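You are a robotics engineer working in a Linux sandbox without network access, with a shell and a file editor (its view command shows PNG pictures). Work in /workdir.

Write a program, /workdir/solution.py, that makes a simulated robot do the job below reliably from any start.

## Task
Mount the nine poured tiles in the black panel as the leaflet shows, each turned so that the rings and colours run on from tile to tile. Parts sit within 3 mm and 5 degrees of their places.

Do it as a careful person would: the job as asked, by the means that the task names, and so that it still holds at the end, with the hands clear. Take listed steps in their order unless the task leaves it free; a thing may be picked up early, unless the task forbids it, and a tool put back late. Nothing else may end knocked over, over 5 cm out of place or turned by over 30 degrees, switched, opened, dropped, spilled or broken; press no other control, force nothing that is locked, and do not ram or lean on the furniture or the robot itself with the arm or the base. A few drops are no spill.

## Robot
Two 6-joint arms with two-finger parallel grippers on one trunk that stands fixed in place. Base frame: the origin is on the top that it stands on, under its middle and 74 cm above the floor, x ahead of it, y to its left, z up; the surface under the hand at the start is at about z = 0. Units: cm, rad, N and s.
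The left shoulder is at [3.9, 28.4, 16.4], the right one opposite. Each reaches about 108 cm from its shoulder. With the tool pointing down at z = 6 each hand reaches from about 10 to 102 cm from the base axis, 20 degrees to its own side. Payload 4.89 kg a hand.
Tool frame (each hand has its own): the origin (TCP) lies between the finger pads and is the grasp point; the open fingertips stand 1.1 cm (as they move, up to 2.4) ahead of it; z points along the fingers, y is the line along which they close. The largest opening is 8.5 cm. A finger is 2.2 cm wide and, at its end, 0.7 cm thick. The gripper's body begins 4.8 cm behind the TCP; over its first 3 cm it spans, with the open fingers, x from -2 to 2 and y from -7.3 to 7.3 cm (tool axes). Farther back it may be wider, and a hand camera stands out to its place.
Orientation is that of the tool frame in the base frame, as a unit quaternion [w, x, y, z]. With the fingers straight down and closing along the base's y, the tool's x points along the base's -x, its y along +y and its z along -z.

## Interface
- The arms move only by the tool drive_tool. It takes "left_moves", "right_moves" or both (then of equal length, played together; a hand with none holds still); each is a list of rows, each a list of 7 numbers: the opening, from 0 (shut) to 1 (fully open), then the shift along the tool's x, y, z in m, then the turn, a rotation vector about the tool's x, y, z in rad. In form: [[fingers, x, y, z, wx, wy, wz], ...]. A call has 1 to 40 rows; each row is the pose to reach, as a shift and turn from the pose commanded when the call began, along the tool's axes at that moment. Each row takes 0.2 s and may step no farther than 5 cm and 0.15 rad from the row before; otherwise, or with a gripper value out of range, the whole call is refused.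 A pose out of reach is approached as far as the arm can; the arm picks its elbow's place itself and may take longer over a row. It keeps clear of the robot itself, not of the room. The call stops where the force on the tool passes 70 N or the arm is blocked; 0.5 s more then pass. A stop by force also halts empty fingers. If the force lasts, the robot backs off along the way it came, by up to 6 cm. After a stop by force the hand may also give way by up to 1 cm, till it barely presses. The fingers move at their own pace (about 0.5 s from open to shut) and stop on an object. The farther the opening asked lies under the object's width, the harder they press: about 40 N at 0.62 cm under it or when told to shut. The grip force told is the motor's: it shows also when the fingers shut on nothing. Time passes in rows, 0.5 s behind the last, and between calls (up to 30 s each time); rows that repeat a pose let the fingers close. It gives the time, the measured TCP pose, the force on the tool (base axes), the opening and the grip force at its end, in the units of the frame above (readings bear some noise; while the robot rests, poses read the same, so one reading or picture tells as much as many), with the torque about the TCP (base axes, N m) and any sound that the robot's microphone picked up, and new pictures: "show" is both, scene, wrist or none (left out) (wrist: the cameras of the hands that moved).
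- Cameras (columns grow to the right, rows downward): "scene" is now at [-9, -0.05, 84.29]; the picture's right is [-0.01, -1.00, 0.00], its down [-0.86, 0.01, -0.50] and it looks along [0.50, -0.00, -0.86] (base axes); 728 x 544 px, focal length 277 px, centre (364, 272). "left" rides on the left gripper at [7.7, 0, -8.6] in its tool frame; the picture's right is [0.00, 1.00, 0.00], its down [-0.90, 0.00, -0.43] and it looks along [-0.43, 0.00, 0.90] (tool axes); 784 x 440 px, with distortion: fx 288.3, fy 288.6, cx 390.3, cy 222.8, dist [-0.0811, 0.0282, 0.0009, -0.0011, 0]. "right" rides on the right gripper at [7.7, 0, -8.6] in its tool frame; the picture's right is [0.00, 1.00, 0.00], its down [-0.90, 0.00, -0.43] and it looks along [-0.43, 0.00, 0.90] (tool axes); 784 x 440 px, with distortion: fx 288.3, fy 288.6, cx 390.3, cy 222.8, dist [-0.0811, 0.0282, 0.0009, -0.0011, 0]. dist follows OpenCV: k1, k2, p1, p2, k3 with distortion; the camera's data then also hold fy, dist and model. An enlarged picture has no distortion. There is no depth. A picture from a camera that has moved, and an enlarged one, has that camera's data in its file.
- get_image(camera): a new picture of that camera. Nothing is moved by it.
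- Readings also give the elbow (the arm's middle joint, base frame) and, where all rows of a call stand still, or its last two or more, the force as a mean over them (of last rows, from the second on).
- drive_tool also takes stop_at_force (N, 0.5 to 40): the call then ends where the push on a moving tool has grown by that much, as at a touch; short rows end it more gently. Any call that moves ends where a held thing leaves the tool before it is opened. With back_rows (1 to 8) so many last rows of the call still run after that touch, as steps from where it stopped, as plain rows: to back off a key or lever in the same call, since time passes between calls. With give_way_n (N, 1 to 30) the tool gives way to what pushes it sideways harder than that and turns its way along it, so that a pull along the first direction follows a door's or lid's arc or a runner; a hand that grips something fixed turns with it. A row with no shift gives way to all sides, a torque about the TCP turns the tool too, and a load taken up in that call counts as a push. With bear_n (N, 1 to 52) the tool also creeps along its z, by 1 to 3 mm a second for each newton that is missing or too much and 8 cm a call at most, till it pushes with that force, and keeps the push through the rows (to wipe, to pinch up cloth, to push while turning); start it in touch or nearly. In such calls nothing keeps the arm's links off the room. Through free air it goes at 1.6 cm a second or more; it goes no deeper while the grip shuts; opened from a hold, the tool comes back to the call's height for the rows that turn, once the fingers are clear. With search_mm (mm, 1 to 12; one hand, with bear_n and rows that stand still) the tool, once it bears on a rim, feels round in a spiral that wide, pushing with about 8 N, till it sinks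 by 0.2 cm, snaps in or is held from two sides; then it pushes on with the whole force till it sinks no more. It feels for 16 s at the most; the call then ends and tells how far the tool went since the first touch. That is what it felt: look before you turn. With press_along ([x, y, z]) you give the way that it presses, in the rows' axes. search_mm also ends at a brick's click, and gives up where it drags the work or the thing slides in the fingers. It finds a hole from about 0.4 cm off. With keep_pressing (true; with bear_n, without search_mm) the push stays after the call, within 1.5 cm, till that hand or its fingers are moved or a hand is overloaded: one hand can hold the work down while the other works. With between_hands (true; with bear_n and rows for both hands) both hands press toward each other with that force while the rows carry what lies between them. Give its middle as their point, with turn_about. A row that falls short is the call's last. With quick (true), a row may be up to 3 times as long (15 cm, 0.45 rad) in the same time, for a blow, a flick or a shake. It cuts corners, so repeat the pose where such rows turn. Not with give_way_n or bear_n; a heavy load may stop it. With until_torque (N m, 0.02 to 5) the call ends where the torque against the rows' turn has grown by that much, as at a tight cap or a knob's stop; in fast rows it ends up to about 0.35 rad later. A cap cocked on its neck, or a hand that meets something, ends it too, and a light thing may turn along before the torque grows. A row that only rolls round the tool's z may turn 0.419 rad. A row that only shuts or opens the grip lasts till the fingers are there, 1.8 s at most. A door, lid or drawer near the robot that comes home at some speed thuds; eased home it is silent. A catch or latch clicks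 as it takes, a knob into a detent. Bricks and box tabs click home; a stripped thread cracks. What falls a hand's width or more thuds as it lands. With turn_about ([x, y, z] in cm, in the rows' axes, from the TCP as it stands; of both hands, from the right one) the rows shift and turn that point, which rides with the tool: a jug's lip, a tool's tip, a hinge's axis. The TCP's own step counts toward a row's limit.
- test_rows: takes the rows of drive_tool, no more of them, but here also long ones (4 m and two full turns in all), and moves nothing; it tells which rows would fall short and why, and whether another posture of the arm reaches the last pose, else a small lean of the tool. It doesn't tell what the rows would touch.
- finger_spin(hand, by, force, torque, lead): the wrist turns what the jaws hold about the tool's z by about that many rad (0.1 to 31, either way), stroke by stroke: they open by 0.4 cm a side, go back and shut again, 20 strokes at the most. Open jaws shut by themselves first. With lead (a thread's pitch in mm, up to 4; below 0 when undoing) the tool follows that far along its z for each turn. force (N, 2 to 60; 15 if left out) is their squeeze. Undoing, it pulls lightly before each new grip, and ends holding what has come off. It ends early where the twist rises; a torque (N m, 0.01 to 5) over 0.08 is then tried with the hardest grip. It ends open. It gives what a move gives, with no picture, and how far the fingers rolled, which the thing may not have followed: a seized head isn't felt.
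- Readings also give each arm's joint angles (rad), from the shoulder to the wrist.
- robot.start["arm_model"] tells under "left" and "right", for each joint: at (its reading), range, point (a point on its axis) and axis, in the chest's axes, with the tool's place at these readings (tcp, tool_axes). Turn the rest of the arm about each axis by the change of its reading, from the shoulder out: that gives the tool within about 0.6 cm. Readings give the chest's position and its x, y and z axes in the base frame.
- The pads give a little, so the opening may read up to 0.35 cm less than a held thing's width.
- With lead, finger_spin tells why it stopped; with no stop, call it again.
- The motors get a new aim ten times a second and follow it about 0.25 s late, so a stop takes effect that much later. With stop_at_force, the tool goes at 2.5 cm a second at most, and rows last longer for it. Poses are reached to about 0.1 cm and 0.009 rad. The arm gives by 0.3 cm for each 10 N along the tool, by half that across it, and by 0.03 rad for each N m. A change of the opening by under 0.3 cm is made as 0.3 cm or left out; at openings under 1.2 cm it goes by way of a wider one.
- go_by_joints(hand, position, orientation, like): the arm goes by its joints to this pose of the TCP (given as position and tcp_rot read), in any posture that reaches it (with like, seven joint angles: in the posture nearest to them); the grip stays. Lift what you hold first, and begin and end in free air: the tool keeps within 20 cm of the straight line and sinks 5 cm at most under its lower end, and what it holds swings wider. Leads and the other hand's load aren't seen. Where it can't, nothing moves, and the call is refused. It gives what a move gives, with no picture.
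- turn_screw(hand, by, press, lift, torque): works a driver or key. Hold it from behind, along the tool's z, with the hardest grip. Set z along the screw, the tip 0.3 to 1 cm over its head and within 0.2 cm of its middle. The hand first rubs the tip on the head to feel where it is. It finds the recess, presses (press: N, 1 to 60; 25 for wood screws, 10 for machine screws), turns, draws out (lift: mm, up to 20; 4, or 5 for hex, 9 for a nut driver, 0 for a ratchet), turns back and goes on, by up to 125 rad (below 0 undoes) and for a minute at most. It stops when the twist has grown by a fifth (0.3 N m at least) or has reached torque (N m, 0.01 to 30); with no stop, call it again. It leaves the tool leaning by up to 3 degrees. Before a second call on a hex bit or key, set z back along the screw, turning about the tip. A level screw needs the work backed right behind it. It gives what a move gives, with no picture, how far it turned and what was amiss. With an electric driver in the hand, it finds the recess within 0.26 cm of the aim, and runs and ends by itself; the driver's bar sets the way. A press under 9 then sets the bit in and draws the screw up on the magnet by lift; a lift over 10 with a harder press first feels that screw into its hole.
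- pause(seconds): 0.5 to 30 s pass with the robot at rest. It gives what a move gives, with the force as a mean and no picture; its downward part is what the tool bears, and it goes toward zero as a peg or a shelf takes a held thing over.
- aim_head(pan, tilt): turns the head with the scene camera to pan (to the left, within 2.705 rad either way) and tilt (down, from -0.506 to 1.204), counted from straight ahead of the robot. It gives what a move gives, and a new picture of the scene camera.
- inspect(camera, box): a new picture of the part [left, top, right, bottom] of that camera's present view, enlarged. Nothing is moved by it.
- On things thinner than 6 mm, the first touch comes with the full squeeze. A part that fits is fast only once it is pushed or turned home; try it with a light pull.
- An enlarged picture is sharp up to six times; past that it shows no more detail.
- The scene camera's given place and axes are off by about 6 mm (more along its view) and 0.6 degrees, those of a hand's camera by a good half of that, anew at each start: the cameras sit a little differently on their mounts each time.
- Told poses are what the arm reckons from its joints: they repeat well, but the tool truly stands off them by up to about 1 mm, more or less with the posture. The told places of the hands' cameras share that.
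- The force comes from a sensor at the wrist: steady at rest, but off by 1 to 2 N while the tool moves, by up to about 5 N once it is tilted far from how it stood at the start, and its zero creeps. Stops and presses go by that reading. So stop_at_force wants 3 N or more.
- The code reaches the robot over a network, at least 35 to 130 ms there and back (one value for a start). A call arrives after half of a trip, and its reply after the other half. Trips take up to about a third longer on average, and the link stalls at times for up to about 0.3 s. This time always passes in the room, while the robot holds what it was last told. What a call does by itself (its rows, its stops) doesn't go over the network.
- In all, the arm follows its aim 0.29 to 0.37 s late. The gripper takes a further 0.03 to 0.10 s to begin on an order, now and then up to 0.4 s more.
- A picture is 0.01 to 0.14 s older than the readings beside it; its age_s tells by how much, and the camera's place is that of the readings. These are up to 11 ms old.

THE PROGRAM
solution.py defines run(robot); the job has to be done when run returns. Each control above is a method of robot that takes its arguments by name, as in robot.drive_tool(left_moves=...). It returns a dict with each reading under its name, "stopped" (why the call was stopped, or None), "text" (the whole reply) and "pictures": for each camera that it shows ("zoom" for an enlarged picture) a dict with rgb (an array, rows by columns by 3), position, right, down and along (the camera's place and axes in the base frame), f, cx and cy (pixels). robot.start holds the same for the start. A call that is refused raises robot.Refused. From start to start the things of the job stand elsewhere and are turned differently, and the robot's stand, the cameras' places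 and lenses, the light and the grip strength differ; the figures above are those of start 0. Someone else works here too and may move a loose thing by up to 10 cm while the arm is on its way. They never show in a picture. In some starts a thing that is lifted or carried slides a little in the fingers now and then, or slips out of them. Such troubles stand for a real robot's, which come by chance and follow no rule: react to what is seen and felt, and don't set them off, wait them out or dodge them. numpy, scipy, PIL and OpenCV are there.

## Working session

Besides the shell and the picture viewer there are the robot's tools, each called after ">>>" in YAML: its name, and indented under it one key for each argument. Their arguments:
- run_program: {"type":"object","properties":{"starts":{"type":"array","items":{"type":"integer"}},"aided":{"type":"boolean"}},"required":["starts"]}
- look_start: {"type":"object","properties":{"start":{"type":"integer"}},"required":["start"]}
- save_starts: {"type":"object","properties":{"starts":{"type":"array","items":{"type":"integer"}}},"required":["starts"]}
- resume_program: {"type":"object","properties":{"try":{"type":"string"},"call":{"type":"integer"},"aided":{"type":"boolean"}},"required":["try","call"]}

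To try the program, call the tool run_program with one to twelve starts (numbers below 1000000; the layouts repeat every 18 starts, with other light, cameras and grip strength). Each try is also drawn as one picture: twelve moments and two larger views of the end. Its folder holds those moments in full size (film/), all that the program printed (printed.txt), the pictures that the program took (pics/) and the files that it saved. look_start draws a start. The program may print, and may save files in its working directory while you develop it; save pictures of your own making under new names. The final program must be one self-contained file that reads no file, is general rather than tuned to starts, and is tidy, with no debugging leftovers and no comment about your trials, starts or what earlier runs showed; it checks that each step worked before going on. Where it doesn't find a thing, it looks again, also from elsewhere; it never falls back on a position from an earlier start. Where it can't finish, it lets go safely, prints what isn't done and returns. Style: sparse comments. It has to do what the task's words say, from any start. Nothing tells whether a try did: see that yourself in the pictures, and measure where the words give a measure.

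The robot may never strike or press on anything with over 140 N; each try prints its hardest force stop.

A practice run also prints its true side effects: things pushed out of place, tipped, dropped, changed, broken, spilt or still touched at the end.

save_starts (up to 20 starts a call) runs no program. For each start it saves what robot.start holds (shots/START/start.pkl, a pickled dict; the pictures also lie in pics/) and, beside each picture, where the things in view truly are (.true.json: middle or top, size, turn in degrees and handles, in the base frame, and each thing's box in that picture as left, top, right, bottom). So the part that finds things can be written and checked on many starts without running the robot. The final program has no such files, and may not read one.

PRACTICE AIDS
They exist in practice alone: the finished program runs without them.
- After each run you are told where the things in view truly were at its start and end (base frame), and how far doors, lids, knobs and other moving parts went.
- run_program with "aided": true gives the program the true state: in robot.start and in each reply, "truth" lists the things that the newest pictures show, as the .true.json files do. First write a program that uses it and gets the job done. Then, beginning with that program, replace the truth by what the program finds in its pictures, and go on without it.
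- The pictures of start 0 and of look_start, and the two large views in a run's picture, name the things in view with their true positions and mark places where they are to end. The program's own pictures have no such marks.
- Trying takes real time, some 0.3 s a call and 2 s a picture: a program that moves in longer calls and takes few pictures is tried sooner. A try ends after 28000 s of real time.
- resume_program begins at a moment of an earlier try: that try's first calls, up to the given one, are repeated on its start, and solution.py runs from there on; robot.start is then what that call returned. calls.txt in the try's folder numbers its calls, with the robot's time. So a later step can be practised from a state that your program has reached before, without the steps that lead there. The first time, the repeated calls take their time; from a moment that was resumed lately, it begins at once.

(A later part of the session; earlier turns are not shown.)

```bash
cd /workdir/dev; cat p1_see.py
```

```text
# ---------------------------------------------------------------- pictures

class View:
    def __init__(self, picture, mount_error=np.eye(4), balance=1.0, blockers=()):
        self.image = (picture["rgb"] * balance).astype(np.float32)
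        self.f, self.middle = picture["f"], np.array([picture["cx"], picture["cy"]])
        self.size = np.array(self.image.shape[1::-1])
        axes = np.column_stack([picture[key] for key in ("right", "down", "along")])
        self.told = frame(picture["position"], Rotation.from_matrix(axes).as_rotvec())
        pose = self.told @ mount_error
        self.eye, self.into, self.blockers = pose[:3, 3], inv(pose), list(blockers)
        self.blurred = {}

    def relative_to(self, T):
        """The same picture with its camera told in another frame, and nothing taken to block it."""
        view = copy.copy(self)
        view.eye, view.into, view.blockers = apply(inv(T), self.eye), self.into @ T, []
        return view

    def project(self, points):
        local = apply(self.into, points)
        return self.middle + self.f * local[..., :2] / np.maximum(local[..., 2:], 1.0)

    def scale(self, point):
        """Pixels per cm."""
        return self.f / max(1.0, apply(self.into, point)[2])

    def sees(self, points, others=()):
        pixels = self.project(points)
        seen = ((pixels > 3) & (pixels < self.size - 3)).all(axis=-1)
        for box in (*self.blockers, *others):
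            seen &= ~box.hides(self.eye, points)
        return seen

    def sample(self, pixels, blur=0.0):
        blur = round(blur * 2) / 2
        if blur not in self.blurred:
            self.blurred[blur] = cv2.GaussianBlur(self.image, (0, 0), blur) if blur else self.image
        table = (pixels - 0.5).astype(np.float32).reshape(len(pixels), -1, 2)
        colours = cv2.remap(self.blurred[blur], table, None, cv2.INTER_LINEAR, borderMode=cv2.BORDER_REPLICATE)
        return colours.reshape(*pixels.shape[:-1], 3)

    def colours(self, points, spacing):
        """Colours at a grid of points, smoothed to suit its spacing."""
        return self.sample(self.project(points), 0.45 * spacing * self.scale(points.mean(axis=(0, 1))))

    def box_round(self, points):
        pixels = np.clip(self.project(points), 0, self.size)
        return [int(v) for v in (*pixels.min(axis=0), *pixels.max(axis=0))]


def grid(xs, ys, z=0.0):
    x, y = np.meshgrid(xs, ys)
    return np.stack([x, y, np.full_like(x, z)], axis=-1)


def ground(area, z, spacing):
    left, right, near, far = area
    return grid(np.arange(left, right, spacing), np.arange(near, far, spacing), z)


def around(T, reach):
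    x, y = T[:2, 3]
    return x - reach, x + reach, y - reach, y + reach


# ---------------------------------------------------------------- fitting by edges

def side_edges(side, z, bright, quarters=range(4), offset=(0, 0, 0)):
    """Pieces of a square's sides, each as its start, its end and the way to the brighter side.

    That way is zero if unknown, and FAINT long for an edge that need not show."""
    cuts = np.linspace(-0.46 * side, 0.46 * side, int(side * 1.6) + 1)
    pieces = np.array([[(side / 2, a, z), (side / 2, b, z), bright] for a, b in zip(cuts, cuts[1:])])
    out = np.concatenate([np.empty((0, 3, 3))] + [apply(level(0, 0, 0, k * np.pi / 2), pieces) for k in quarters])
    out[:, :2] += offset
    return out


def facing(eye, side, depth, least, sign=1):
    """Which walls of a square show wider than the least width, and which are turned away."""
    widths = sign * (np.array([eye[0], eye[1], -eye[0], -eye[1]]) - side / 2) * depth / np.linalg.norm(eye)
    return np.flatnonzero(widths > least), np.flatnonzero(widths < 0)


def panel_edges(eye, pixel):
    """From close by, the panel's foot is lost in its shadow, but all rims of the pockets show."""
    close = eye[2] < 19
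    shown, hidden = facing(eye, PANEL, PANEL_HEIGHT, 2 * pixel)
    edges = [side_edges(PANEL, 0, (1, 0, 0), hidden), side_edges(PANEL, 0, (-1, 0, 0), shown),
             side_edges(PANEL, -PANEL_HEIGHT, (1, 0, 0), [] if close else shown)]
    for x, y in itertools.product((-PITCH, 0, PITCH), repeat=2):
        shown, hidden = facing(eye - (x, y, 0), POCKET, POCKET_DEPTH - CHAMFER, 1.5 * pixel, -1)
        edges += [side_edges(POCKET, -CHAMFER, (1, 0, 0), shown, (x, y, 0)),
                  side_edges(POCKET, -POCKET_DEPTH, (-1, 0, 0), shown, (x, y, 0)),
                  side_edges(POCKET + 2 * CHAMFER, 0, (FAINT, 0, 0), hidden if close else [], (x, y, 0))]
    return np.concatenate(edges)


def tile_edges(eye, pixel):
    shown, hidden = facing(eye, TILE, PAINT, 3 * pixel)
    thin = [k for k in range(4) if k not in shown and k not in hidden]
    unknown = (0, 0, 0)
    return np.concatenate([side_edges(TILE, 0, unknown), side_edges(TILE, -PAINT, unknown, shown),
                           side_edges(TILE, BEVEL - TILE_HEIGHT, unknown, [*shown, *thin])])


def block_edges(eye, pixel):
    """A tile's outer edges, whichever way it lies."""
    half, middle = np.array([TILE, TILE, TILE_HEIGHT]) / 2 - BEVEL / 3, np.array([0, 0, -TILE_HEIGHT / 2])
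    pieces = []
    for axis, signs in itertools.product(range(3), itertools.product((-1, 1), repeat=2)):
        outward = np.insert(signs, axis, 0)
        centre = middle + outward * half
        if (outward * (eye - centre)).max() > 0:
            cuts = centre + np.outer(np.linspace(-0.9, 0.9, int(3 * half[axis]) + 1) * half[axis], np.eye(3)[axis])
            pieces += [(a, b, np.zeros(3)) for a, b in zip(cuts, cuts[1:])]
    return np.array(pieces)


def plan_edges(eye, pixel):
    return side_edges(PLAN_SIDE, 0, (1, 0, 0))


def find_edges(view, T, edges, reach):
    """For each piece: where the picture shows it, the normal there, and whether it shows at all."""
    start, end = (view.project(apply(T, edges[:, i])) for i in (0, 1))
    normal = (end - start)[:, ::-1] * (1, -1)
    normal /= np.linalg.norm(normal, axis=1, keepdims=True) + 1e-9
    sign = np.sign(((view.project(apply(T, edges[:, 0] + edges[:, 2])) - start) * normal).sum(axis=1))
    offsets = np.arange(-2 * np.ceil(reach) - 6, 2 * np.ceil(reach) + 7) / 2
    along = start[:, None] + (end - start)[:, None] * np.linspace(0, 1, 9)[:, None]
    profile = view.sample(along[:, :, None] + normal[:, None, None] * offsets[:, None]).mean(axis=1)
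    slope = gaussian_filter1d(profile, 1.5, axis=1, order=1)
    strength = np.where(sign[:, None] == 0, np.linalg.norm(slope, axis=2), sign[:, None] * slope.mean(axis=2))
    inner, before, after = strength[:, 5:-5], strength[:, 4:-6], strength[:, 6:-4]
    peaks = np.where((inner >= before) & (inner > after), inner, 0) * np.exp(-0.5 * (offsets[5:-5] / reach) ** 2)
    rows, best = np.arange(len(edges)), peaks.argmax(axis=1)
    a, b, c = before[rows, best], inner[rows, best], after[rows, best]
    offset = offsets[5 + best] + np.clip(0.25 * (a - c) / (a - 2 * b + c - 1e-9), -0.5, 0.5)
    shows = peaks[rows, best] > 0.15 + 0.012 * profile.mean(axis=(1, 2))
    return (start + end) / 2 + normal * offset[:, None], normal, shows


def fit_edges(view, model, guess, give, reaches, others=()):
    """The pose at which a model's edges lie on the picture's, and the share of them that agree.

    give tells how far each shift and turn may well be from the guess."""
    step, agree = np.zeros(6), 0.0
    for reach in reaches:
        T = nudged(guess, step)
        scale = view.scale(T[:3, 3])
        edges = model(apply(inv(T), view.eye), 1 / scale)
        edges = edges[view.sees(apply(T, edges[:, :2]), others).all(axis=1)]
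        faint = np.isclose(np.linalg.norm(edges[:, 2], axis=1), FAINT)
        if (~faint).sum() < 8:
            return T, 0.0
        reach = max(1.5, reach * scale)
        spot, normal, shows = find_edges(view, T, edges, reach)
        middles, tolerance = edges[:, :2].mean(axis=1), max(0.5, 0.25 * reach)

        def misses(trial):
            return ((view.project(apply(nudged(guess, trial), middles)) - spot) * normal).sum(axis=1)

        def costs(trial):
            miss = misses(trial)[shows] / tolerance
            return np.concatenate([np.sign(miss) * np.sqrt(np.log1p(miss ** 2)), trial / give])

        step = least_squares(costs, step, x_scale=give, max_nfev=30).x
        hits = shows & (np.abs(misses(step)) < max(1.0, 0.04 * scale))
        agree = hits[hits | ~faint].mean()
    return nudged(guess, step), agree


# ---------------------------------------------------------------- leaflet

def plan_frame(foot):
    return sheet_frame(foot) @ level(*PLAN_MIDDLE, 0)


def printed_quads(view):
    """Corners of the dark, colourful quadrangles that stand on white paper."""
    paper = view.image.min(axis=2)
    white = cv2.dilate(cv2.blur(paper, (5, 5)), np.ones((view.size[1] // 5,) * 2))
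    colourful = np.ptp(view.image, axis=2) > 0.45 * view.image.max(axis=2)
    ink = cv2.morphologyEx((paper < 0.45 * white).astype(np.uint8), cv2.MORPH_OPEN, np.ones((3, 3)))
    outlines, tree = cv2.findContours(ink, cv2.RETR_CCOMP, cv2.CHAIN_APPROX_NONE)
    for outline in outlines:
        if cv2.contourArea(outline) < 600:
            continue
        solid = cv2.drawContours(np.zeros_like(ink), [outline], -1, 1, -1)
        width = int(np.sqrt(solid.sum()) / 6) | 1
        solid = cv2.morphologyEx(solid, cv2.MORPH_OPEN, np.ones((width, width)))
        if not solid.any() or not 0.2 < colourful[solid > 0].mean() < 0.7:
            continue
        pixels = np.argwhere(solid)[:, ::-1] + 0.5
        yield np.array([pixels[(pixels @ way).argmax()] for way in ((-1, -1), (1, -1), (1, 1), (-1, 1))])


def find_leaflet(view):
    """The middle of the leaflet's front foot, from the quadrangle that best fits its view from above."""
    fits = []
    for corners in printed_quads(view):
        def misses(v):
            plan = plan_frame(level(v[0], v[1], 0, v[2]))
            return (view.project(apply(plan, square(PLAN_SIDE))) - corners).ravel() / view.scale(plan[:3, 3])
        fit = least_squares(misses, (50.0, 0.0, -np.pi / 2))
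        fits.append((np.abs(fit.fun).max(), level(fit.x[0], fit.x[1], 0, fit.x[2])))
    miss, foot = min(fits, key=lambda fit: fit[0], default=(np.inf, None))
    return foot if miss < 0.6 else None


def face_grid(count):
    steps = (np.arange(count) + 0.5 - count / 2) * FACE / count
    return grid(steps, steps)


def read_faces(view, foot):
    """Each tile's face as the leaflet prints it, upright in the tile's own frame."""
    plan, agree = fit_edges(view, plan_edges, plan_frame(foot), (1, 1, 1, 0.1, 0.1, 0.1), (0.5, 0.3, 0.1, 0.04))
    if agree < 0.8 or not view.sees(apply(plan, square(PLAN_SIDE))).all():
        return None
    cells = {name: (column - 1, 1 - row, 0) for name, (row, column) in CELLS.items()}
    points = face_grid(36) + PRINT_SHIFT
    return {name: view.colours(apply(plan, (points + PITCH * np.array(cell)) * PLAN_SCALE), 0.05)
            for name, cell in cells.items()}


# ---------------------------------------------------------------- panel

def search_panel(view, area, yaw):
    """The place in the area that best shows a dark rim on a lighter ground."""
    spacing, half = 0.33, PANEL / 2
    left, right, near, far = area
    points = ground((left - 17, right + 17, near - 17, far + 17), PANEL_TOP, spacing)
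    seen = view.sees(points).astype(np.float32)
    light = np.log(view.colours(points, spacing).max(axis=2) + 10)
    steps = np.arange(-51, 52) * spacing
    best = (0.0, None)
    for angle in yaw + np.radians(np.arange(-45, 45, 3)):
        local = np.abs(apply(level(0, 0, 0, -angle), grid(steps, steps))[..., :2])
        extent = local.max(axis=2)
        rim, outside = ((extent > a) & (extent < b) for a, b in ((half - 1.2, half), (half + 0.1, half + 1.3)))
        counts, sums = ([cv2.matchTemplate(layer, mask.astype(np.float32), cv2.TM_CCORR) for mask in (rim, outside)]
                        for layer in (seen, seen * light))
        shown = np.minimum(counts[0] / rim.sum(), counts[1] / outside.sum())
        score = (sums[1] / (counts[1] + 1) - sums[0] / (counts[0] + 1)) * np.clip(shown / 0.6, 0, 1)
        row, column = np.unravel_index(score.argmax(), score.shape)
        if score.max() > best[0]:
            best = (score.max(), level(*points[row + 51, column + 51], angle))
    return best[1] if best[0] > 0.25 else None


def board_colour(view, panel):
    """The colour of the board round the panel."""
    rings = [side_edges(PANEL + margin, -PANEL_HEIGHT, (0, 0, 0))[:, 0] for margin in (3, 5, 7)]
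    points = apply(panel, np.vstack(rings))
    return np.median(view.sample(view.project(points[view.sees(points, [panel_box(panel)])]), 1.0), axis=0)


# ---------------------------------------------------------------- tiles

def pattern(colours, seen):
    """The ups and downs of the colours that are seen, freed of shading and brought to unit length."""
    weight = np.dstack([seen] * 3).astype(np.float32)
    shading, cover = (cv2.GaussianBlur(layer, (0, 0), len(colours) / 4) for layer in (colours * weight, weight))
    detail = (colours - shading / (cover + 1e-4)) * weight
    detail -= weight * detail.sum(axis=(0, 1)) / max(1, seen.sum())
    return detail.ravel() / np.sqrt((detail ** 2).sum() + 4 * detail.size)


def shrunk(face, count):
    return cv2.resize(face, (count, count), interpolation=cv2.INTER_AREA)


def hue_likeness(view, face, T):
    points = apply(T, face_grid(24))
    seen = view.sees(points)
    a, b = ((colours - colours.mean(axis=2, keepdims=True))[seen]
            for colours in (view.colours(points, FACE / 24), shrunk(face, 24)))
    return max(0.0, (a * b).sum() / np.sqrt((a ** 2).sum() * (b ** 2).sum() + 1e-6)) * min(1.0, seen.mean() / 0.8)


def likeness_at(view, face, T):
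    points = apply(T, face_grid(24))
    seen = view.sees(points)
    return pattern(view.colours(points, FACE / 24), seen) @ pattern(shrunk(face, 24), seen) * hue_likeness(view, face, T)


def fit_face(view, face, guess, give):
    """The pose at which a tile's face best lies on the picture, and how alike they are there."""
    step = np.zeros(6)
    for count in (12, 24):
        points = face_grid(count)
        seen = view.sees(apply(nudged(guess, step), points))
        wanted, blur = pattern(shrunk(face, count), seen), 0.45 * FACE / count * view.scale(guess[:3, 3])

        def misses(trial):
            shown = view.sample(view.project(apply(nudged(guess, trial), points)), blur)
            return np.concatenate([pattern(shown, seen) - wanted, 0.04 * trial / give])

        probes = np.diag((0.06, 0.06, 0.15, 0.03, 0.03, 0.02))
        step = least_squares(misses, step, x_scale=give, max_nfev=12, xtol=1e-3, ftol=1e-3, jac=lambda trial:
                             np.column_stack([(misses(trial + p) - misses(trial - p)) / (2 * p.sum())
                                              for p in probes])).x
    return nudged(guess, step), likeness_at(view, face, nudged(guess, step))


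def search_faces(view, faces, area, z):
    """For each face, the few level poses at height z where the picture is most like it."""
    spacing, radius = 0.28, 8
    points = ground(area, z, spacing)
    colours = view.colours(points, spacing)
    disc = (np.hypot(*np.mgrid[-radius:radius + 1, -radius:radius + 1]) <= radius + 0.2).astype(np.float32)
    inner = (slice(radius, -radius),) * 2

    def local_mean(layer):
        return cv2.filter2D(layer, -1, disc / disc.sum())[inner]

    seen = local_mean(view.sees(points).astype(np.float32)) > 0.9
    spread = np.sqrt(np.maximum(local_mean(colours ** 2) - local_mean(colours) ** 2, 0).sum(axis=2) + 60)
    tint = colours - colours.mean(axis=2, keepdims=True)
    vividness = np.sqrt(local_mean(tint ** 2).sum(axis=2) + 60)
    steps = np.arange(-radius, radius + 1) * spacing
    angles = np.radians(np.arange(0, 360, 10))
    found = {}
    for name, face in faces.items():
        smooth = cv2.GaussianBlur(face, (0, 0), 0.45 * spacing * len(face) / FACE)
        best, best_angle = np.zeros(seen.shape), np.zeros(seen.shape)
        for angle in angles:
            table = apply(level(0, 0, 0, -angle), grid(steps, steps))[..., :2] * len(face) / FACE + len(face) / 2 - 0.5
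            turned = cv2.remap(smooth, table.astype(np.float32), None, cv2.INTER_LINEAR, None, cv2.BORDER_REPLICATE)
            score = seen.astype(np.float32)
            for layer, norm, base in ((colours, spread, turned[disc > 0].mean(axis=0)),
                                      (tint, vividness, turned.mean(axis=2, keepdims=True))):
                kernel = (turned - base) * disc[..., None]
                kernel /= np.linalg.norm(kernel) * np.sqrt(disc.sum())
                score *= np.maximum(cv2.matchTemplate(layer, kernel, cv2.TM_CCORR), 0) / norm
            best_angle[score > best] = angle
            best = np.maximum(best, score)
        peaks = np.argwhere((best == cv2.dilate(best, np.ones((5, 5)))) & (best > max(0.3, 0.75 * best.max())))
        peaks = sorted(peaks, key=lambda at: -best[tuple(at)])[:4]
        found[name] = [level(*points[inner][tuple(at)], best_angle[tuple(at)]) for at in peaks]
    return found


def find_tiles(view, faces, area, give):
    """The tiles that show in the area, each with its pose and likeness."""
    found = {}
    for z in SEARCH_HEIGHTS:
        missing = {name: face for name, face in faces.items() if name not in found or found[name][1] < SURE}
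        for name, guesses in search_faces(view, missing, area, z).items():
            fits = [fit_face(view, faces[name], guess, give) for guess in guesses] + [found.get(name, (None, ALIKE))]
            T, likeness = max(fits, key=lambda fit: fit[1])
            if T is not None:
                found[name] = T, likeness
    return {name: (T, likeness) for name, (T, likeness) in found.items()
            if not any(distance(T, rival) < 1.2 and better > likeness for rival, better in found.values())}


def fit_tile(view, face, guess, others=()):
    """A resting tile's pose, and the share of its edges that agree. It lies level unless the picture says no."""
    reaches, ray = (0.15, 0.08, 0.05), guess[:3, 3] - view.eye
    fits = []
    for z in REST_HEIGHTS:
        if abs(z - guess[2, 3]) < 1.2:
            flat = level(*view.eye + ray * (z - view.eye[2]) / ray[2], yaw_of(guess))
            flat, _ = fit_face(view, face, flat, (0.3, 0.3, 0.01, 0.002, 0.002, 0.1))
            fits.append(fit_edges(view, tile_edges, flat, (0.1, 0.1, 0.04, 0.006, 0.006, 0.02), reaches, others))
    free = fit_edges(view, tile_edges, guess, (0.1, 0.1, 0.3, 0.04, 0.04, 0.02), reaches, others)
    flat = max(fits, key=lambda fit: fit[1] - 0.05 * distance(fit[0], free[0]), default=(guess, 0.0))
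    T, agree = free if free[1] > flat[1] + 0.12 else flat
    return T if agree > 0.5 else guess, agree


def woodiness(colours, board):
    tint = np.log((colours + 1) / board)
    return np.exp(-((tint - tint.mean(axis=-1, keepdims=True) - WOOD) ** 2).sum(axis=-1) / 0.04)


def search_blocks(view, board, area, z, depth, others):
    """The few level poses at height z where a wooden rectangle, a tile wide, stands out on all four sides."""
    spacing = 0.2
    points, steps = ground(area, z, spacing), np.arange(-16, 17) * spacing
    colours = view.colours(points, spacing)
    light, wood = np.log(colours + 10), (woodiness(colours, board) * view.sees(points, others)).astype(np.float32)
    best, best_angle = np.zeros(wood.shape), np.zeros(wood.shape)
    for angle in np.radians(np.arange(0, 180, 6)):
        x, y, _ = np.moveaxis(apply(level(0, 0, 0, -angle), grid(steps, steps)), 2, 0)
        short, long = np.abs(x) < depth / 2, np.abs(y) < TILE / 2
        score = cv2.filter2D(wood, -1, (short & long) / (short & long).sum())
        for beyond, beside in ((x - depth / 2, long), (-x - depth / 2, long), (y - TILE / 2, short), (-y - TILE / 2, short)):
            outer, inner = (beside & (np.abs(beyond - offset) < 0.25) for offset in (0.25, -0.25))
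            contrast = np.linalg.norm(cv2.filter2D(light, -1, outer / outer.sum() - inner / inner.sum()), axis=2)
            score *= np.sqrt(contrast / (contrast + 0.1))
        best_angle[score > best] = angle
        best = np.maximum(best, score)
    peaks = np.argwhere((best == cv2.dilate(best, np.ones((7, 7)))) & (best > 0.03))
    return [level(*points[tuple(at)], best_angle[tuple(at)]) for at in sorted(peaks, key=lambda at: -best[tuple(at)])[:3]]


def find_overturned(view, board, area, others):
    """The pose of a tile that lies on its face or stands on a flank, and how well the picture bears it out."""
    fits = []
    for z, quarters in ((2.0, 2), (4.0, 2), (5.6, 1)):
        depth, height = (TILE, TILE_HEIGHT) if quarters == 2 else (TILE_HEIGHT, TILE)
        for top in search_blocks(view, board, area, z, depth, others):
            guess = top @ frame((0, 0, -height / 2), (0, quarters * np.pi / 2, 0)) @ level(0, 0, TILE_HEIGHT / 2)
            for lean in (0.01, 0.2):
                T, agree = fit_edges(view, block_edges, guess, (0.4, 0.4, 0.4, lean, lean, 0.1),
                                     (0.5, 0.3, 0.15, 0.1), others)
                points = apply(top_of(T), face_grid(12) * (depth / TILE, 1, 1))
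                wood = (woodiness(view.colours(points, 0.3), board) * view.sees(points, others)).mean()
                fits.append((T, (agree - lean / 2) * min(1.0, wood / (0.8 if quarters == 2 else 0.5))))
    return max(fits, key=lambda fit: fit[1], default=(None, 0.0))


def fit_held(view, face, expected):
    """A tile's pose between the pads, where it can only slide and pivot, and how well the picture bears it out."""
    def refined(guess):
        T, agree = fit_edges(view, tile_edges, guess, (0.4, 0.1, 0.4, 0.015, 0.1, 0.015), (0.25, 0.12, 0.06))
        return T, agree * min(1.0, likeness_at(view, face, T) / ALIKE) ** 2

    best = refined(expected)
    if best[1] < 0.85:
        for slide, pivot in itertools.product((0, -0.9, 0.9), (0, -0.3, 0.3)):
            guess = nudged(expected, np.array([slide, 0, 0, 0, pivot, 0]))
            guess, _ = fit_face(view, face, guess, (0.7, 0.03, 0.1, 0.005, 0.15, 0.005))
            best = max(best, refined(guess), key=lambda fit: fit[1])
    return best


def solve_mount(sightings):
    """The error of a hand camera's mount that makes all sightings of the panel agree, and the worst miss."""
    corners = square(PANEL * 0.6)
    first = sightings[0][1]

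    def mount(v):
        return frame(v[:3], v[3:6])

    def misses(v):
        panel = apply(level(v[6], v[7], PANEL_TOP, v[8]), corners)
        return np.concatenate([(apply(told @ mount(v) @ inv(told) @ T, corners) - panel).ravel()
                               for told, T in sightings])

    firmness = 0.04 / np.array((0.4, 0.4, 0.4, 0.006, 0.006, 0.006))
    fit = least_squares(lambda v: np.concatenate([misses(v), v[:6] * firmness]),
                        (0, 0, 0, 0, 0, 0, *first[:2, 3], yaw_of(first)))
    return mount(fit.x), level(fit.x[6], fit.x[7], PANEL_TOP, fit.x[8]), np.abs(misses(fit.x)).max()
```

```bash
cd /workdir/dev; cat p2_arm.py; cat dbg.py drop.py
```

```text
# ---------------------------------------------------------------- arms

class Trouble(Exception):
    """A step did not work out."""


class Cramped(Trouble):
    """There is no room for the fingers."""


class Arm:
    ROLL_LIMIT = 2.98
    PARK_HEADING, PARK_RADIUS, PARK_Z = np.radians(150), 48.0, 37.0

    def __init__(self, robot, name):
        self.robot, self.name, self.reading = robot, name, robot.start
        self.side = 1 if name == "left" else -1
        model = robot.start["arm_model"][name]
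        self.base = np.array(model["point"][0][:2])
        self.offset = abs(np.dot(np.subtract(model["tcp"][:2], self.base), model["axis"][1][:2]))
        self.opening = FULL_OPENING
        self.mount_error, self.balance = np.eye(4), np.ones(3)
        self.calibrated = self.parked = False

    @property
    def pose(self):
        w, x, y, z = self.reading[self.name + "_tcp_rot"]
        return frame(self.reading[self.name + "_position"], Rotation.from_quat((x, y, z, w)).as_rotvec())

    @property
    def width(self):
        return self.reading[self.name + "_grip_width"]

    @property
    def holding(self):
        return self.opening == SQUEEZE and self.width > SQUEEZE + 0.25

    def radius(self, point):
        return np.linalg.norm(point[:2] - self.base)

    def heading(self, point):
        dx, dy = point[:2] - self.base
        return np.arctan2(dy, dx) + self.side * np.arcsin(min(1.0, self.offset / self.radius(point)))

    def roll(self, T):
        """The last joint's angle, for a tool that points down."""
        return wrap(yaw_of(T) - self.heading(T[:3, 3]) - np.pi)

    def lean(self, T):
        return turn_between(self.rolled(T[:3, 3], self.roll(T)), T)

    def rolled(self, point, roll, lean=(0, 0, 0)):
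        return level(*point, self.heading(point) + np.pi + roll) @ DOWN @ frame(turn=lean)

    def may_reach(self, T):
        return 24 < self.radius(T[:3, 3]) < 90 and abs(self.roll(T)) < self.ROLL_LIMIT

    def sweep(self, start, goal, curved=False):
        """A way, straight or curved round the arm's foot, that turns the wrist as its joint allows."""
        def numbers(T):
            x, y = T[:2, 3] - self.base
            place = (np.hypot(x, y), np.arctan2(y, x)) if curved else (x, y)
            return np.array([*place, T[2, 3], self.roll(T), *self.lean(T)])

        def pose(v):
            place = v[0] * np.array([np.cos(v[1]), np.sin(v[1])]) if curved else v[:2]
            return self.rolled(np.array([*(self.base + place), v[2]]), v[3], v[4:])

        a, b = numbers(start), numbers(goal)
        count = int(max(abs(b[3] - a[3]) / 0.6, distance(start, goal) / 8)) + 1
        return [pose(v) for v in np.linspace(a, b, count + 1)[1:]]

    def ways(self, goal, hub):
        """The direct way to the goal, then ways that do their turning over the hub."""
        start = self.pose
        yield self.sweep(start, goal)
        first, second = self.rolled(hub, self.roll(start)), self.rolled(hub, self.roll(goal))
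        for leave, arrive in itertools.product((False, True), repeat=2):
            yield self.sweep(start, first, leave) + self.sweep(first, second) + self.sweep(second, goal, arrive)

    def rows(self, poses):
        start, rows, last = self.pose, [], np.zeros(3)
        for T in poses:
            turn = turn_between(start, T)
            axis = turn / (np.linalg.norm(turn) + 1e-12)
            last = turn + 2 * np.pi * axis * np.round((last - turn) @ axis / (2 * np.pi))
            rows.append([float(v) for v in (self.opening / FULL_OPENING, *apply(inv(start), T[:3, 3]) / 100, *last)])
        return rows

    def can_follow(self, poses):
        try:
            reply = self.robot.test_rows(**{self.name + "_moves": self.rows(poses)})
        except self.robot.Refused:
            return False
        return "fall short" not in reply["text"]

    def move(self, poses, step=4.0, **options):
        """Returns why the move was stopped, if it was."""
        poses = interpolate(self.pose, poses, step, 0.135)
        for part in np.array_split(poses, len(poses) // 23 + 1):
            rows = self.rows(part)
            try:
                self.reading = self.robot.drive_tool(**{self.name + "_moves": rows + rows[-1:]}, show="none", **options)
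            except self.robot.Refused as refusal:
                raise Trouble(f"the {self.name} arm refused a move: {refusal}") from refusal
            if self.reading["stopped"]:
                break
        return self.reading["stopped"]

    def go(self, poses, step=4.0):
        stopped = self.move(poses, step)
        if stopped or distance(self.pose, poses[-1]) > 1.5:
            raise Trouble(f"the {self.name} arm did not arrive: {stopped}")

    def rise_to(self, z, step=1.5):
        if self.pose[2, 3] < z - 0.2:
            self.go([raised(self.pose, z - self.pose[2, 3])], step)

    def set_fingers(self, opening):
        self.opening = opening
        self.move([self.pose] * 2)

    def swung(self, heading):
        return level(*self.base, self.PARK_Z, heading) @ level(
            self.PARK_RADIUS, -self.side * self.offset, 0, np.pi) @ DOWN

    def arc(self):
        return [self.swung(h) for h in np.linspace(0, self.side * self.PARK_HEADING, 31)]

    def park(self):
        """Swings the arm back, which bares the table round its foot."""
        if not self.parked:
            above = raised(self.pose, self.PARK_Z - self.pose[2, 3])
            self.go([above] + self.sweep(above, self.swung(0)) + self.arc()[1:], step=4.6)
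            self.parked = True

    def unpark(self, goal):
        above = self.rolled(np.array([*goal[:2], self.PARK_Z]), 0)
        self.parked = False
        self.go(self.arc()[::-1] + self.sweep(self.swung(0), above) + [self.rolled(goal, 0)], step=4.6)




# ======== debug wrapper (development only)
import pickle, time
np.set_printoptions(precision=2, suppress=True, linewidth=200)
TRUTH, LOG, CLOCK, LIMIT = {}, [], [0.0, 0], 520
def _tn(n): return 'white' if n == 'centre' else n
def _true(n):
    t = TRUTH.get(_tn(n))
    return t and level(t['centre'][0], t['centre'][1], t['foot_top_z'][1] if not t.get('tilt',0) else t['centre'][2] + .75, np.radians(t['yaw']))
def _err(T, n, period=360):
    U = _true(n)
    if U is None: return '(%.2f %.2f %.2f yaw %.1f tilt %.1f)' % (*T[:3, 3], np.degrees(yaw_of(T)), np.degrees(tilt_of(T)))
    return 'err(%.2f %.2f %.2f yaw %.1f tilt %.1f/%d)' % (*(T[:3, 3] - U[:3, 3]), wrap(np.degrees(yaw_of(T) - yaw_of(U)), period), np.degrees(tilt_of(T)), TRUTH[_tn(n)].get('tilt', 0))
_print, _file = print, open('debug.txt', 'w')
def say(*a): _print('[%5.0f #%d]' % tuple(CLOCK), *a, file=_file, flush=True)
def print(*a): _print(*[str(x)[:70] for x in a]); _print(*a, file=_file, flush=True)
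class _Robot:
    def __init__(self, r):
        self._r, self.start, self.Refused = r, r.start, r.Refused
        for t in r.start.get('truth', ()): TRUTH[t['name'].split()[0] if 'poured' in t['name'] or 'panel' in t['name'] else t['name']] = t
    def __getattr__(self, k):
        f = getattr(self._r, k)
        def call(**kw):
            CLOCK[1] += 1
            if CLOCK[1] > LIMIT: raise RuntimeError('too many calls')
            try: r = f(**kw)
            except self.Refused as e:
                say('REFUSED', k, str(e)[:200]); raise
            CLOCK[0] = r.get('time_s', CLOCK[0])
            for t in r.get('truth', ()): TRUTH[t['name'].split()[0] if 'poured' in t['name'] or 'panel' in t['name'] else t['name']] = t
            if r.get('stopped') and 'stop_at_force' not in kw or 'thud' in r['text'] or 'sound' in r['text']: say('STOP/SOUND', k, r.get('stopped'), [l for l in r['text'].split('\n') if 'sound' in l or 'thud' in l])
            if k == 'test_rows' and 'fall short' in r['text']: say('  no way:', r['text'][:110].replace('\n', ' '))
            if 'stop_at_force' in kw:
                h = 'left' if 'left_moves' in kw else 'right'
                say('  guarded', str(r['stopped'])[:110], 'z', r[h + '_position'][2], 'F', r[h + '_wrist_force'], 'w', r[h + '_grip_width'])
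            return r
        return call
def _after(cls, name, hook):
    f = getattr(cls, name)
    def g(self, *a, **k):
        r = f(self, *a, **k); hook(self, r, *a, **k); return r
    setattr(cls, name, g)
LAST = {}
def _spy(name, keep):
    f = globals()[name]
    def g(*a, **k):
        r = f(*a, **k); LAST[name] = r; keep and keep(r, *a, **k); return r
    globals()[name] = g
_spy('fit_edges', None); TILEFITS = []; _spy('fit_tile', lambda r, *a: TILEFITS.append(r)); _spy('fit_held', None); FACEFITS = []; _spy('fit_face', lambda r, *a: FACEFITS.append(r)); _spy('find_tiles', None)
_spy('solve_mount', lambda r, s: say('mount', r[0][:3, 3], np.degrees(turn_between(np.eye(4), r[0])), 'miss %.3f' % r[2], _err(r[1], 'mounting', 90)))
def _keep(self, v, *a):
    import copy
    LOG.append(dict(call=CLOCK[1], rgb=cv2.imencode('.png', v.image.astype(np.uint8))[1], view={k: x for k, x in v.__dict__.items() if k not in ('image', 'blurred', 'blockers')},
                    tool=self.arm and self.arm.pose, width=self.arm and self.arm.width, truth=dict(TRUTH), panel=self.panel, loose=dict(self.loose), seated=set(self.seated), held=self.held, leaflet=self.leaflet))
    LAST['job'] = self
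_after(Job, 'hand_view', _keep); _after(Job, 'scene_view', _keep)
_after(Job, 'survey', lambda s, r: say('survey', sorted(s.seated), 'panel', _err(s.panel, 'mounting', 90), ' '.join('%s(%.0f,%.0f,%.1f)%.2f' % (n, *T[:3, 3], LAST['find_tiles'].get(n, (0, 0))[1]) for n, T in s.loose.items())))
_after(Job, 'look_for', lambda s, r, n, *a: say('look', n, _err(s.loose[n], n) if n in s.loose else 'SEATED' if n in s.seated else 'NOT FOUND', {m: round(float(l), 2) for m, (T, l) in LAST['find_tiles'].items()}, 'agree %.2f' % next((g for T, g in TILEFITS[::-1] if T is s.loose.get(n)), 0)))
_after(Job, 'plan_pick', lambda s, r, n, a, room: say('plan', n, s.arm.name, 'open', r[0].opening, 'room %.2f' % r[0].room, 'cost %.2f' % r[0].cost, 'roll %.2f' % s.arm.roll(r[0].pose), 'held', (inv(r[0].pose) @ s.loose[n])[:3, 3], 'lean', s.arm.lean(r[0].pose), 'way', len(r[1])))
_after(Job, 'see_held', lambda s, r, n, v: say('  held', s.held[:3, 3], np.degrees(turn_between(DOWN, s.held @ level(0, 0, 0, -np.round(yaw_of(DOWN @ s.held) / (np.pi / 2)) * np.pi / 2))), 'score %.2f' % LAST['fit_held'][1], _err(s.arm.pose @ s.held, n), 'w', s.arm.width))
_after(Job, 'track_panel', lambda s, r, v: say('  panel', _err(s.panel, 'mounting', 90), 'agree %.2f' % LAST['fit_edges'][1]))
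_after(Job, 'check', lambda s, r, n: say('CHECK', n, n in s.seated, 'off', apply(inv(seat(s.panel, n)), TILEFITS[-1][0][:3, 3]), 'mis %.2f' % misplacement(seat(s.panel, n), TILEFITS[-1][0]), 'like %.2f agree %.2f' % (FACEFITS[-1][1] if len(FACEFITS) < 4 else max(f[1] for f in FACEFITS[-3:]), TILEFITS[-1][1]), _err(TILEFITS[-1][0], n)))
_after(Job, 'review', lambda s, r, p: s.seated and say('review', len(s.seated), ' '.join('%.2f/%.2f' % (misplacement(seat(s.panel, n), T), l) for (T, l), n in zip(FACEFITS[-len(s.seated):], list(s.seated))), 'agree %.2f' % LAST['fit_edges'][1]))
_after(Job, 'calibrate', lambda s, r: say('balance', s.arm.name, s.arm.balance, s.board))
_after(Job, 'set_aside', lambda s, r: say('set aside', s.carried, s.arm.pose[:3, 3]))
_run = run
def run(robot):
    t = time.process_time()
    try: _run(_Robot(robot))
    finally:
        say('cpu %.0f' % (time.process_time() - t))
        pickle.dump(dict(log=LOG, faces=LAST['job'].faces), open('log.pkl', 'wb'))

# ======== provoked drops (development only)
LIMIT = 800
_DONE, _place = set(), Job.place
def _drop_place(self, name):
    if name not in _DONE:
        _DONE.add(name)
        rng = np.random.default_rng(int(abs(self.robot.start['left_position'][0]) * 100) + len(_DONE))
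        arm = self.arm
        for _ in range(20):
            p = np.array([rng.uniform(-12, 12), rng.choice([-1, 1]) * rng.uniform(9, 13), 0])
            if rng.random() < .5: p = p[[1, 0, 2]]
            if rng.random() < .25: p = np.array([*rng.uniform(-9, 9, 2), 0])
            q = apply(self.panel, p); q[2] = self.travel_z()
            way = self.way_to(arm.rolled(q, np.clip(arm.roll(arm.pose) + rng.uniform(-.8, .8), -2.5, 2.5), arm.lean(arm.pose)))
            if way is not None: break
        arm.go(way, step=3.0); arm.set_fingers(5.6); arm.opening = SQUEEZE
        arm.move([arm.pose] * 2)
        self.robot.inspect(camera=arm.name, box=WIDE_VIEW); t = TRUTH[_tn(name)]
        say('DROPPED', name, p[:2], t['centre'], t['foot_top_z'], 'tilt', t['tilt'])
        raise Trouble('provoked drop')
    _place(self, name)
Job.place = _drop_place
```

```bash
cd /workdir/dev; cat p3_job.py
```

```text
# ---------------------------------------------------------------- the job

Grasp = collections.namedtuple("Grasp", "pose opening room cost")


class Job:
    def __init__(self, robot):
        self.robot = robot
        self.arms = [Arm(robot, "left"), Arm(robot, "right")]
        self.arm = None
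        self.leaflet = self.faces = self.panel = self.board = None
        self.loose, self.seated = {}, set()
        self.carried = self.held = None

    # ------------------------------------------------------------ what is where

    def tile_boxes(self, but=None):
        poses = {**self.loose, **{name: seat(self.panel, name) for name in self.seated}}
        return [tile_box(T) for name, T in poses.items() if name != but]

    def obstacles(self, but=None):
        return self.tile_boxes(but) + [panel_box(self.panel), leaflet_box(self.leaflet).grown(1.5)]

    def obstacles_near(self, T, but):
        return [box for box in self.obstacles(but) if box.gap(T[:3, 3]) < 14]

    def travel_z(self):
        return max([TRAVEL_Z] + [T[2, 3] + 4.7 for T in self.loose.values()])

    def hub(self, z):
        return np.array([*self.panel[:2, 3], z])

    def forget(self, name):
        self.seated.discard(name)
        self.loose.pop(name, None)

    def note(self, name, T):
        self.forget(name)
        if misplacement(seat(self.panel, name), T) < 0.28:
            self.seated.add(name)
        else:
            self.loose[name] = T

    # ------------------------------------------------------------ looking

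    def scene_view(self, points, pan):
        whole = View(self.robot.aim_head(pan=pan, tilt=1.0)["pictures"]["scene"])
        return View(self.robot.inspect(camera="scene", box=whole.box_round(points))["pictures"]["zoom"])

    def hand_view(self, box):
        arm = self.arm
        picture = self.robot.inspect(camera=arm.name, box=box)["pictures"]["zoom"]
        hand = [part.grown(0.2) for part in hand_boxes(arm.pose, arm.width)]
        return View(picture, arm.mount_error, arm.balance, hand)

    def survey(self):
        """Finds all things with the head's camera, the arms out of its way."""
        self.use(None)
        self.loose, panel_seen = {}, False
        near, far, right, left = TABLE
        for pan, area in ((0.0, TABLE), (0.25, (near, far, -25, left + 10)), (-0.25, (near, far, right - 10, 25))):
            view = self.scene_view(ground(area, 0, 5).reshape(-1, 3), pan)
            if self.faces is None:
                self.read_leaflet(view, pan)
            if not panel_seen:
                panel_seen = self.find_panel(view, area)
                if panel_seen:
                    self.board = board_colour(view, self.panel)
                    self.review(pan)
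            if self.faces is None or not panel_seen:
                continue
            missing = {name: face for name, face in self.faces.items() if name not in {*self.seated, *self.loose}}
            found = find_tiles(view, missing, area, (0.5, 0.5, 0.3, 0.05, 0.05, 0.2))
            self.loose.update({name: T for name, (T, _) in found.items()})
            if len(found) == len(missing):
                break
        if self.faces is None or not panel_seen:
            raise Trouble("the leaflet or the panel is not to be seen")

    def read_leaflet(self, view, pan):
        self.leaflet = find_leaflet(view)
        if self.leaflet is not None:
            close = self.scene_view(apply(plan_frame(self.leaflet), square(1.3 * PLAN_SIDE)), pan)
            self.faces = read_faces(close, self.leaflet)

    def review(self, pan):
        """Makes sure with the head's camera that the mounted tiles are still in their places."""
        view = self.scene_view(apply(self.panel, square(1.4 * PANEL)), pan)
        self.find_panel(view, around(self.panel, 2))
        for name in list(self.seated):
            wanted = seat(self.panel, name)
            T, likeness = fit_face(view, self.faces[name], wanted, (0.3, 0.3, 0.01, 0.002, 0.002, 0.1))
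            if likeness < ALIKE or misplacement(wanted, T) > 0.35:
                self.forget(name)

    def fit_panel(self, view, guess, give, reaches):
        tiles = [*self.loose.values(), *(seat(guess, name) for name in self.seated)]
        return fit_edges(view, panel_edges, guess, give, reaches, [tile_box(T).grown(0.2) for T in tiles])

    def sight_panel(self, view, area, tilt):
        """The panel's pose, if it shows. Of its four like sides, the far one at first counts as its top."""
        guess = search_panel(view, area, -np.pi / 2 if self.panel is None else yaw_of(self.panel))
        if guess is None:
            return None
        # A rib between mounted tiles can pass for the rim, so their colours have a say.
        guess = max((guess @ level(x, y, 0) for x, y in itertools.product((0, -PITCH, PITCH), repeat=2)),
                    key=lambda T: sum(hue_likeness(view, self.faces[name], seat(T, name)) for name in self.seated))
        T, agree = self.fit_panel(view, guess, (1, 1, 0.5, tilt, tilt, 0.05), (0.7, 0.4, 0.2, 0.1, 0.06))
        return T if agree > 0.62 else None

    def find_panel(self, view, area):
        T = self.sight_panel(view, area, 0.005)
        if T is not None:
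            self.panel = T
        return T is not None

    def track_panel(self, view):
        T, agree = self.fit_panel(view, level(*self.panel[:2, 3], PANEL_TOP, yaw_of(self.panel)),
                                  (0.3, 0.3, 0.05, 0.002, 0.002, 0.02), (0.35, 0.15, 0.08))
        if agree > 0.7:
            self.panel = T
        elif not self.find_panel(view, around(self.panel, 12)):
            raise Trouble("the panel is not where it was")

    def calibrate(self):
        """Learns how the hand's camera truly sits and how it tints, by viewing the panel from four sides."""
        arm, sightings, colours = self.arm, [], []
        for roll, side in ((-2.2, 5), (-0.75, -5), (0.75, 5), (2.2, -5), (1.5, 0), (0, 0), (-1.5, 0)):
            way = self.way_to(arm.rolled(self.hub(LOOK_Z), roll) @ level(-2.6, side, 0))
            if way is None:
                continue
            arm.go(way)
            view = self.hand_view(WIDE_VIEW)
            T = self.sight_panel(view, around(self.panel, 12), 0.01)
            if T is None:
                continue
            colours.append(board_colour(view, T))
            for earlier in itertools.combinations(sightings, 3):
                mount_error, panel, miss = solve_mount([(view.told, T), *earlier])
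                if miss < 0.2:
                    arm.mount_error, arm.balance = mount_error, self.board / np.median(colours, axis=0)
                    arm.calibrated, self.panel = True, panel
                    return
            sightings.append((view.told, T))
        raise Trouble(f"the {arm.name} camera's views of the panel do not agree")

    def look_for(self, name, box, reach):
        """Looks with the hand's camera for a tile and its loose neighbours. Returns whether it showed sharply."""
        view = self.hand_view(box)
        faces = {other: face for other, face in self.faces.items() if other not in self.seated}
        found = find_tiles(view, faces, around(self.arm.pose, reach), (0.5, 0.5, 0.7, 0.15, 0.15, 0.2))
        self.forget(name)
        sharp = {}
        for other, (T, likeness) in found.items():
            T, agree = fit_tile(view, faces[other], T, self.tile_boxes(but=other))
            sharp[other] = agree > 0.6
            if other == name or likeness > SURE and sharp[other]:
                self.loose[other] = T
        return sharp.get(name, False)

    def search(self, name):
        """Looks for a lost tile from higher up, with the head, and from all over the table."""
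        if self.arm is not None:
            self.arm.rise_to(LOOK_Z, step=4.0)
            self.look_for(name, WIDE_VIEW, 18)
        if name not in self.loose:
            self.survey()
        for y, x in itertools.product((0, -16, -32, 16, 32), (36, 18)):
            if name in self.loose:
                return
            point = np.array([x, y, LOOK_Z])
            self.use(self.arms_for(point)[0])
            way = self.way_to(self.arm.rolled(point, 0))
            if way is not None:
                self.arm.go(way)
                self.look_for(name, WIDE_VIEW, 18)
        if name not in self.loose:
            raise Trouble(f"the {name} tile is not to be seen")

    # ------------------------------------------------------------ getting about

    def arms_for(self, point):
        return sorted(self.arms, key=lambda arm: max(0, abs(arm.radius(point) - 52) - 24) - 0.1 * (arm is self.arm))

    def use(self, arm):
        """Brings one arm, or none, over the panel and parks the rest."""
        if self.arm not in (None, arm):
            self.arm.rise_to(self.travel_z())
            way = self.way_to(self.arm.rolled(self.hub(LOOK_Z), 0))
            if way is not None:
                self.arm.go(way)
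        for other in self.arms:
            if other is not arm:
                other.park()
        self.arm = arm
        if arm is None:
            return
        if arm.parked:
            arm.unpark(self.hub(LOOK_Z))
            if arm.calibrated:
                self.find_panel(self.hand_view(WIDE_VIEW), around(self.panel, 12))
        if not arm.calibrated:
            self.calibrate()

    def way_to(self, goal, then=()):
        """A way to the goal that keeps off the leaflet, and that the arm can follow and go on from."""
        arm, points = self.arm, hand_points(FULL_OPENING)
        for way in arm.ways(goal, self.hub(max(goal[2, 3], arm.pose[2, 3]))):
            if clearance(points, way, [leaflet_box(self.leaflet)]) > 1.2 and arm.can_follow(way + list(then)):
                return way
        return None

    def over(self, T):
        return raised(T, max(2.0, self.travel_z() - T[2, 3]))

    # ------------------------------------------------------------ picking

    def release_height(self, name, held):
        """How far above its pocket's floor the tile has to be let go for the hand to stay clear."""
        tool = seat(self.panel, name) @ inv(held)
        boxes = self.obstacles_near(tool, but=name)
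        points = np.vstack([hand_points(TILE), hand_points(RELEASE + 0.2)])
        heights = np.arange(0, 0.4, 0.07)
        return next((h for h in heights if clearance(points, [raised(tool, h)], boxes) > 0.05), POCKET_DEPTH)

    def grasps(self, arm, name):
        """The ways for an arm to take a tile, the plainest and roomiest first."""
        tile = self.loose[name]
        boxes = self.obstacles_near(tile, but=name)
        for styles in GRIP_STYLES:
            found = []
            for (shift, lean), quarter, depth in itertools.product(styles, range(4), GRIP_DEPTHS):
                tips = tile @ level(0, 0, -depth, quarter * np.pi / 2) @ DOWN @ frame((shift, 0, 0), (0, lean, 0))
                pose = tips @ level(0, 0, -tips_ahead(TILE))
                if not arm.may_reach(pose):
                    continue
                held = inv(pose) @ tile
                height = self.release_height(name, held)
                direct = height < 0.22 and arm.may_reach(seat(self.panel, name) @ inv(held))
                cost = 3 * (GRIP_DEPTHS[0] - depth) + 2 * height + 6 * (not direct) + 0.5 * abs(shift)
                cost += 0.1 * abs(arm.roll(pose) - arm.roll(arm.pose)) + max(0, abs(arm.roll(pose)) - 2.7)
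                shut = clearance(hand_points(TILE), [pose], boxes)
                for opening in GRIP_OPENINGS:
                    room = min(shut, clearance(hand_points(opening), [pose, raised(pose, 1.5)], boxes))
                    found.append(Grasp(pose, opening, room, cost + GRIP_OPENINGS[0] - opening + 4 * max(0, 0.4 - room)))
            yield from sorted(found, key=lambda grasp: grasp.cost)

    def plan_pick(self, name, arms, least_room):
        for arm in arms:
            failed = []
            for grasp in self.grasps(arm, name):
                if grasp.room < least_room or any(np.allclose(T[:3, :3], grasp.pose[:3, :3]) for T in failed):
                    continue
                self.use(arm)
                way = self.way_to(self.over(grasp.pose), [grasp.pose])
                if way is not None:
                    return grasp, way
                failed.append(grasp.pose)
        raise Cramped(f"no hand can get at the {name} tile")

    def approach(self, name):
        """Brings a hand over the tile, and returns the grasp once a look from there has confirmed it."""
        arms, sharp = self.arms_for(self.loose[name][:3, 3]), False
        for looks in range(5):
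            grasp, way = self.plan_pick(name, arms, 0.03 if looks else -np.inf)
            near = distance(self.arm.pose, way[-1]) < 2.5 and (len(way) == 1 or looks > 1)
            self.arm.opening = grasp.opening
            self.arm.go(way)
            if near and (sharp or looks > 2):
                return grasp
            sharp = self.look_for(name, NEAR_VIEW, 11)
            if name not in self.loose:
                break
            self.note(name, self.loose[name])
            if name in self.seated:
                raise Trouble(f"the {name} tile is in its place already")
            arms.sort(key=lambda arm: arm is not self.arm)
        raise Trouble(f"the {name} tile is not where it was")

    def pick(self, name):
        grasp = self.approach(name)
        arm = self.arm
        arm.go([raised(grasp.pose, 1.2)], step=1.5)
        if arm.move([grasp.pose], step=0.1, stop_at_force=6):
            raise Trouble(f"the fingers met something at the {name} tile")
        arm.set_fingers(SQUEEZE)
        if not TILE - 0.4 < arm.width < TILE + 0.2:
            arm.set_fingers(grasp.opening)
            raise Trouble(f"the fingers did not close on the sides of the {name} tile")
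        self.carried, self.held = name, inv(arm.pose) @ self.loose.pop(name)
        arm.go([self.over(arm.pose)], step=1.0)

    # ------------------------------------------------------------ placing

    def see_held(self, name, view):
        """Measures how the tile sits in the hand."""
        held, score = fit_held(view.relative_to(self.arm.pose), self.faces[name], self.held)
        if score < 0.45 or not self.arm.holding:
            raise Trouble(f"the {name} tile does not show in the hand")
        self.held = held

    def home(self, name):
        """The tool's pose that puts the held tile in its place."""
        return seat(self.panel, name) @ inv(self.held)

    def line_up(self, name, goal):
        """Brings the held tile just over its pocket, going by pictures that show both."""
        arm = self.arm
        for _ in range(5):
            way = self.way_to(goal, [self.home(name)])
            if way is None:
                break
            arm.go(way, step=3.0)
            view = self.hand_view(NEAR_VIEW)
            self.see_held(name, view)
            view.blockers.append(tile_box(arm.pose @ self.held).grown(0.2))
            self.track_panel(view)
            if self.release_height(name, self.held) > 0.36:
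                break
            goal = raised(self.home(name), POCKET_DEPTH + 0.4)
            if misplacement(arm.pose, goal) < 0.25:
                return
            if np.linalg.norm((goal - arm.pose)[:2, 3]) > 0.7:
                arm.rise_to(self.travel_z())
                goal = self.over(goal)
        raise Trouble(f"the {name} tile cannot be lined up with its pocket")

    def place(self, name):
        arm, goal = self.arm, self.over(self.home(name))
        for _ in range(3):
            self.line_up(name, goal)
            home, height = self.home(name), self.release_height(name, self.held)
            arm.go([raised(home, POCKET_DEPTH + 0.2)])
            arm.move([raised(home, height or -0.05)], step=0.08, stop_at_force=5)
            if not arm.holding:
                raise Trouble(f"the {name} tile slipped out")
            if arm.pose[2, 3] - home[2, 3] < max(0.25, height + 0.06):
                arm.set_fingers(RELEASE)
                arm.go([self.over(arm.pose)], step=0.7)
                return
            goal = raised(arm.pose, 0.5)
        raise Trouble(f"the {name} tile does not go into its pocket")

    def check(self, name):
        view = self.hand_view(NEAR_VIEW)
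        self.seated.add(name)
        self.track_panel(view)
        T, likeness = fit_face(view, self.faces[name], seat(self.panel, name), (0.5, 0.5, 0.5, 0.1, 0.1, 0.1))
        self.forget(name)
        if likeness > ALIKE:
            self.note(name, fit_tile(view, self.faces[name], T, self.tile_boxes())[0])

    def set_aside(self):
        """Lays the held tile on a free spot beside the panel."""
        arm = self.arm
        arm.rise_to(self.travel_z())
        beside = grid(np.r_[-30.0:-16:2, 18:31:2], np.arange(-8.0, 9, 2), -0.5).reshape(-1, 3)
        spots = apply(self.panel, beside)
        room = np.min([box.gap(spots) for box in self.obstacles()], axis=0)
        merit = np.minimum(room, 7) - 0.05 * np.abs(beside).sum(axis=1) - 0.01 * np.abs(spots[:, 1] - arm.pose[1, 3])
        for spot in spots[np.argsort(-merit)[:15]]:
            roll = np.clip(arm.roll(arm.pose), -2.5, 2.5)
            goal = arm.rolled(np.array([*spot[:2], self.travel_z()]), roll, arm.lean(arm.pose))
            way = self.way_to(goal, [raised(goal, -5)])
            if way is not None:
                arm.go(way, step=3.0)
                break
        arm.move([raised(arm.pose, 2.5 - arm.pose[2, 3])], step=0.1, stop_at_force=5)
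        if arm.holding:
            self.loose[self.carried] = arm.pose @ self.held
        arm.set_fingers(6.0)

    # ------------------------------------------------------------ the whole

    def recover(self):
        """Leaves the hand empty and clear of the table."""
        for _ in range(2):
            try:
                if self.arm is not None and self.arm.holding:
                    self.set_aside()
                if self.arm is not None:
                    self.arm.rise_to(self.travel_z())
                return
            except Trouble as trouble:
                print(trouble)

    def clear_round(self, T, reach, but):
        """Lays aside the nearest loose tile within reach of a place, if there is one."""
        near = [name for name in self.loose if name != but and distance(self.loose[name], T) < reach]
        if near:
            self.pick(min(near, key=lambda name: distance(self.loose[name], T)))
            self.recover()

    def mount(self, name):
        cramped = False
        for attempt in range(8):
            try:
                if attempt in (4, 6) and name not in self.seated:
                    self.survey()
                if name not in self.loose and name not in self.seated:
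                    self.search(name)
                if name in self.seated:
                    return
                if cramped:
                    self.clear_round(self.loose[name], 9, but=name)
                self.clear_round(seat(self.panel, name), 6, but=name)
                cramped = False
                self.pick(name)
                self.place(name)
                self.check(name)
            except Trouble as trouble:
                print(trouble)
                cramped = isinstance(trouble, Cramped)
                self.recover()


def run(robot):
    job = Job(robot)
    try:
        job.survey()
        for _ in range(2):
            for name in CELLS:
                job.mount(name)
            job.survey()
            if len(job.seated) == len(CELLS):
                break
    except Trouble as trouble:
        print(trouble)
    missing = [name for name in CELLS if name not in job.seated]
    print("Not mounted: " + ", ".join(missing) if missing else "All nine tiles are mounted.")
```

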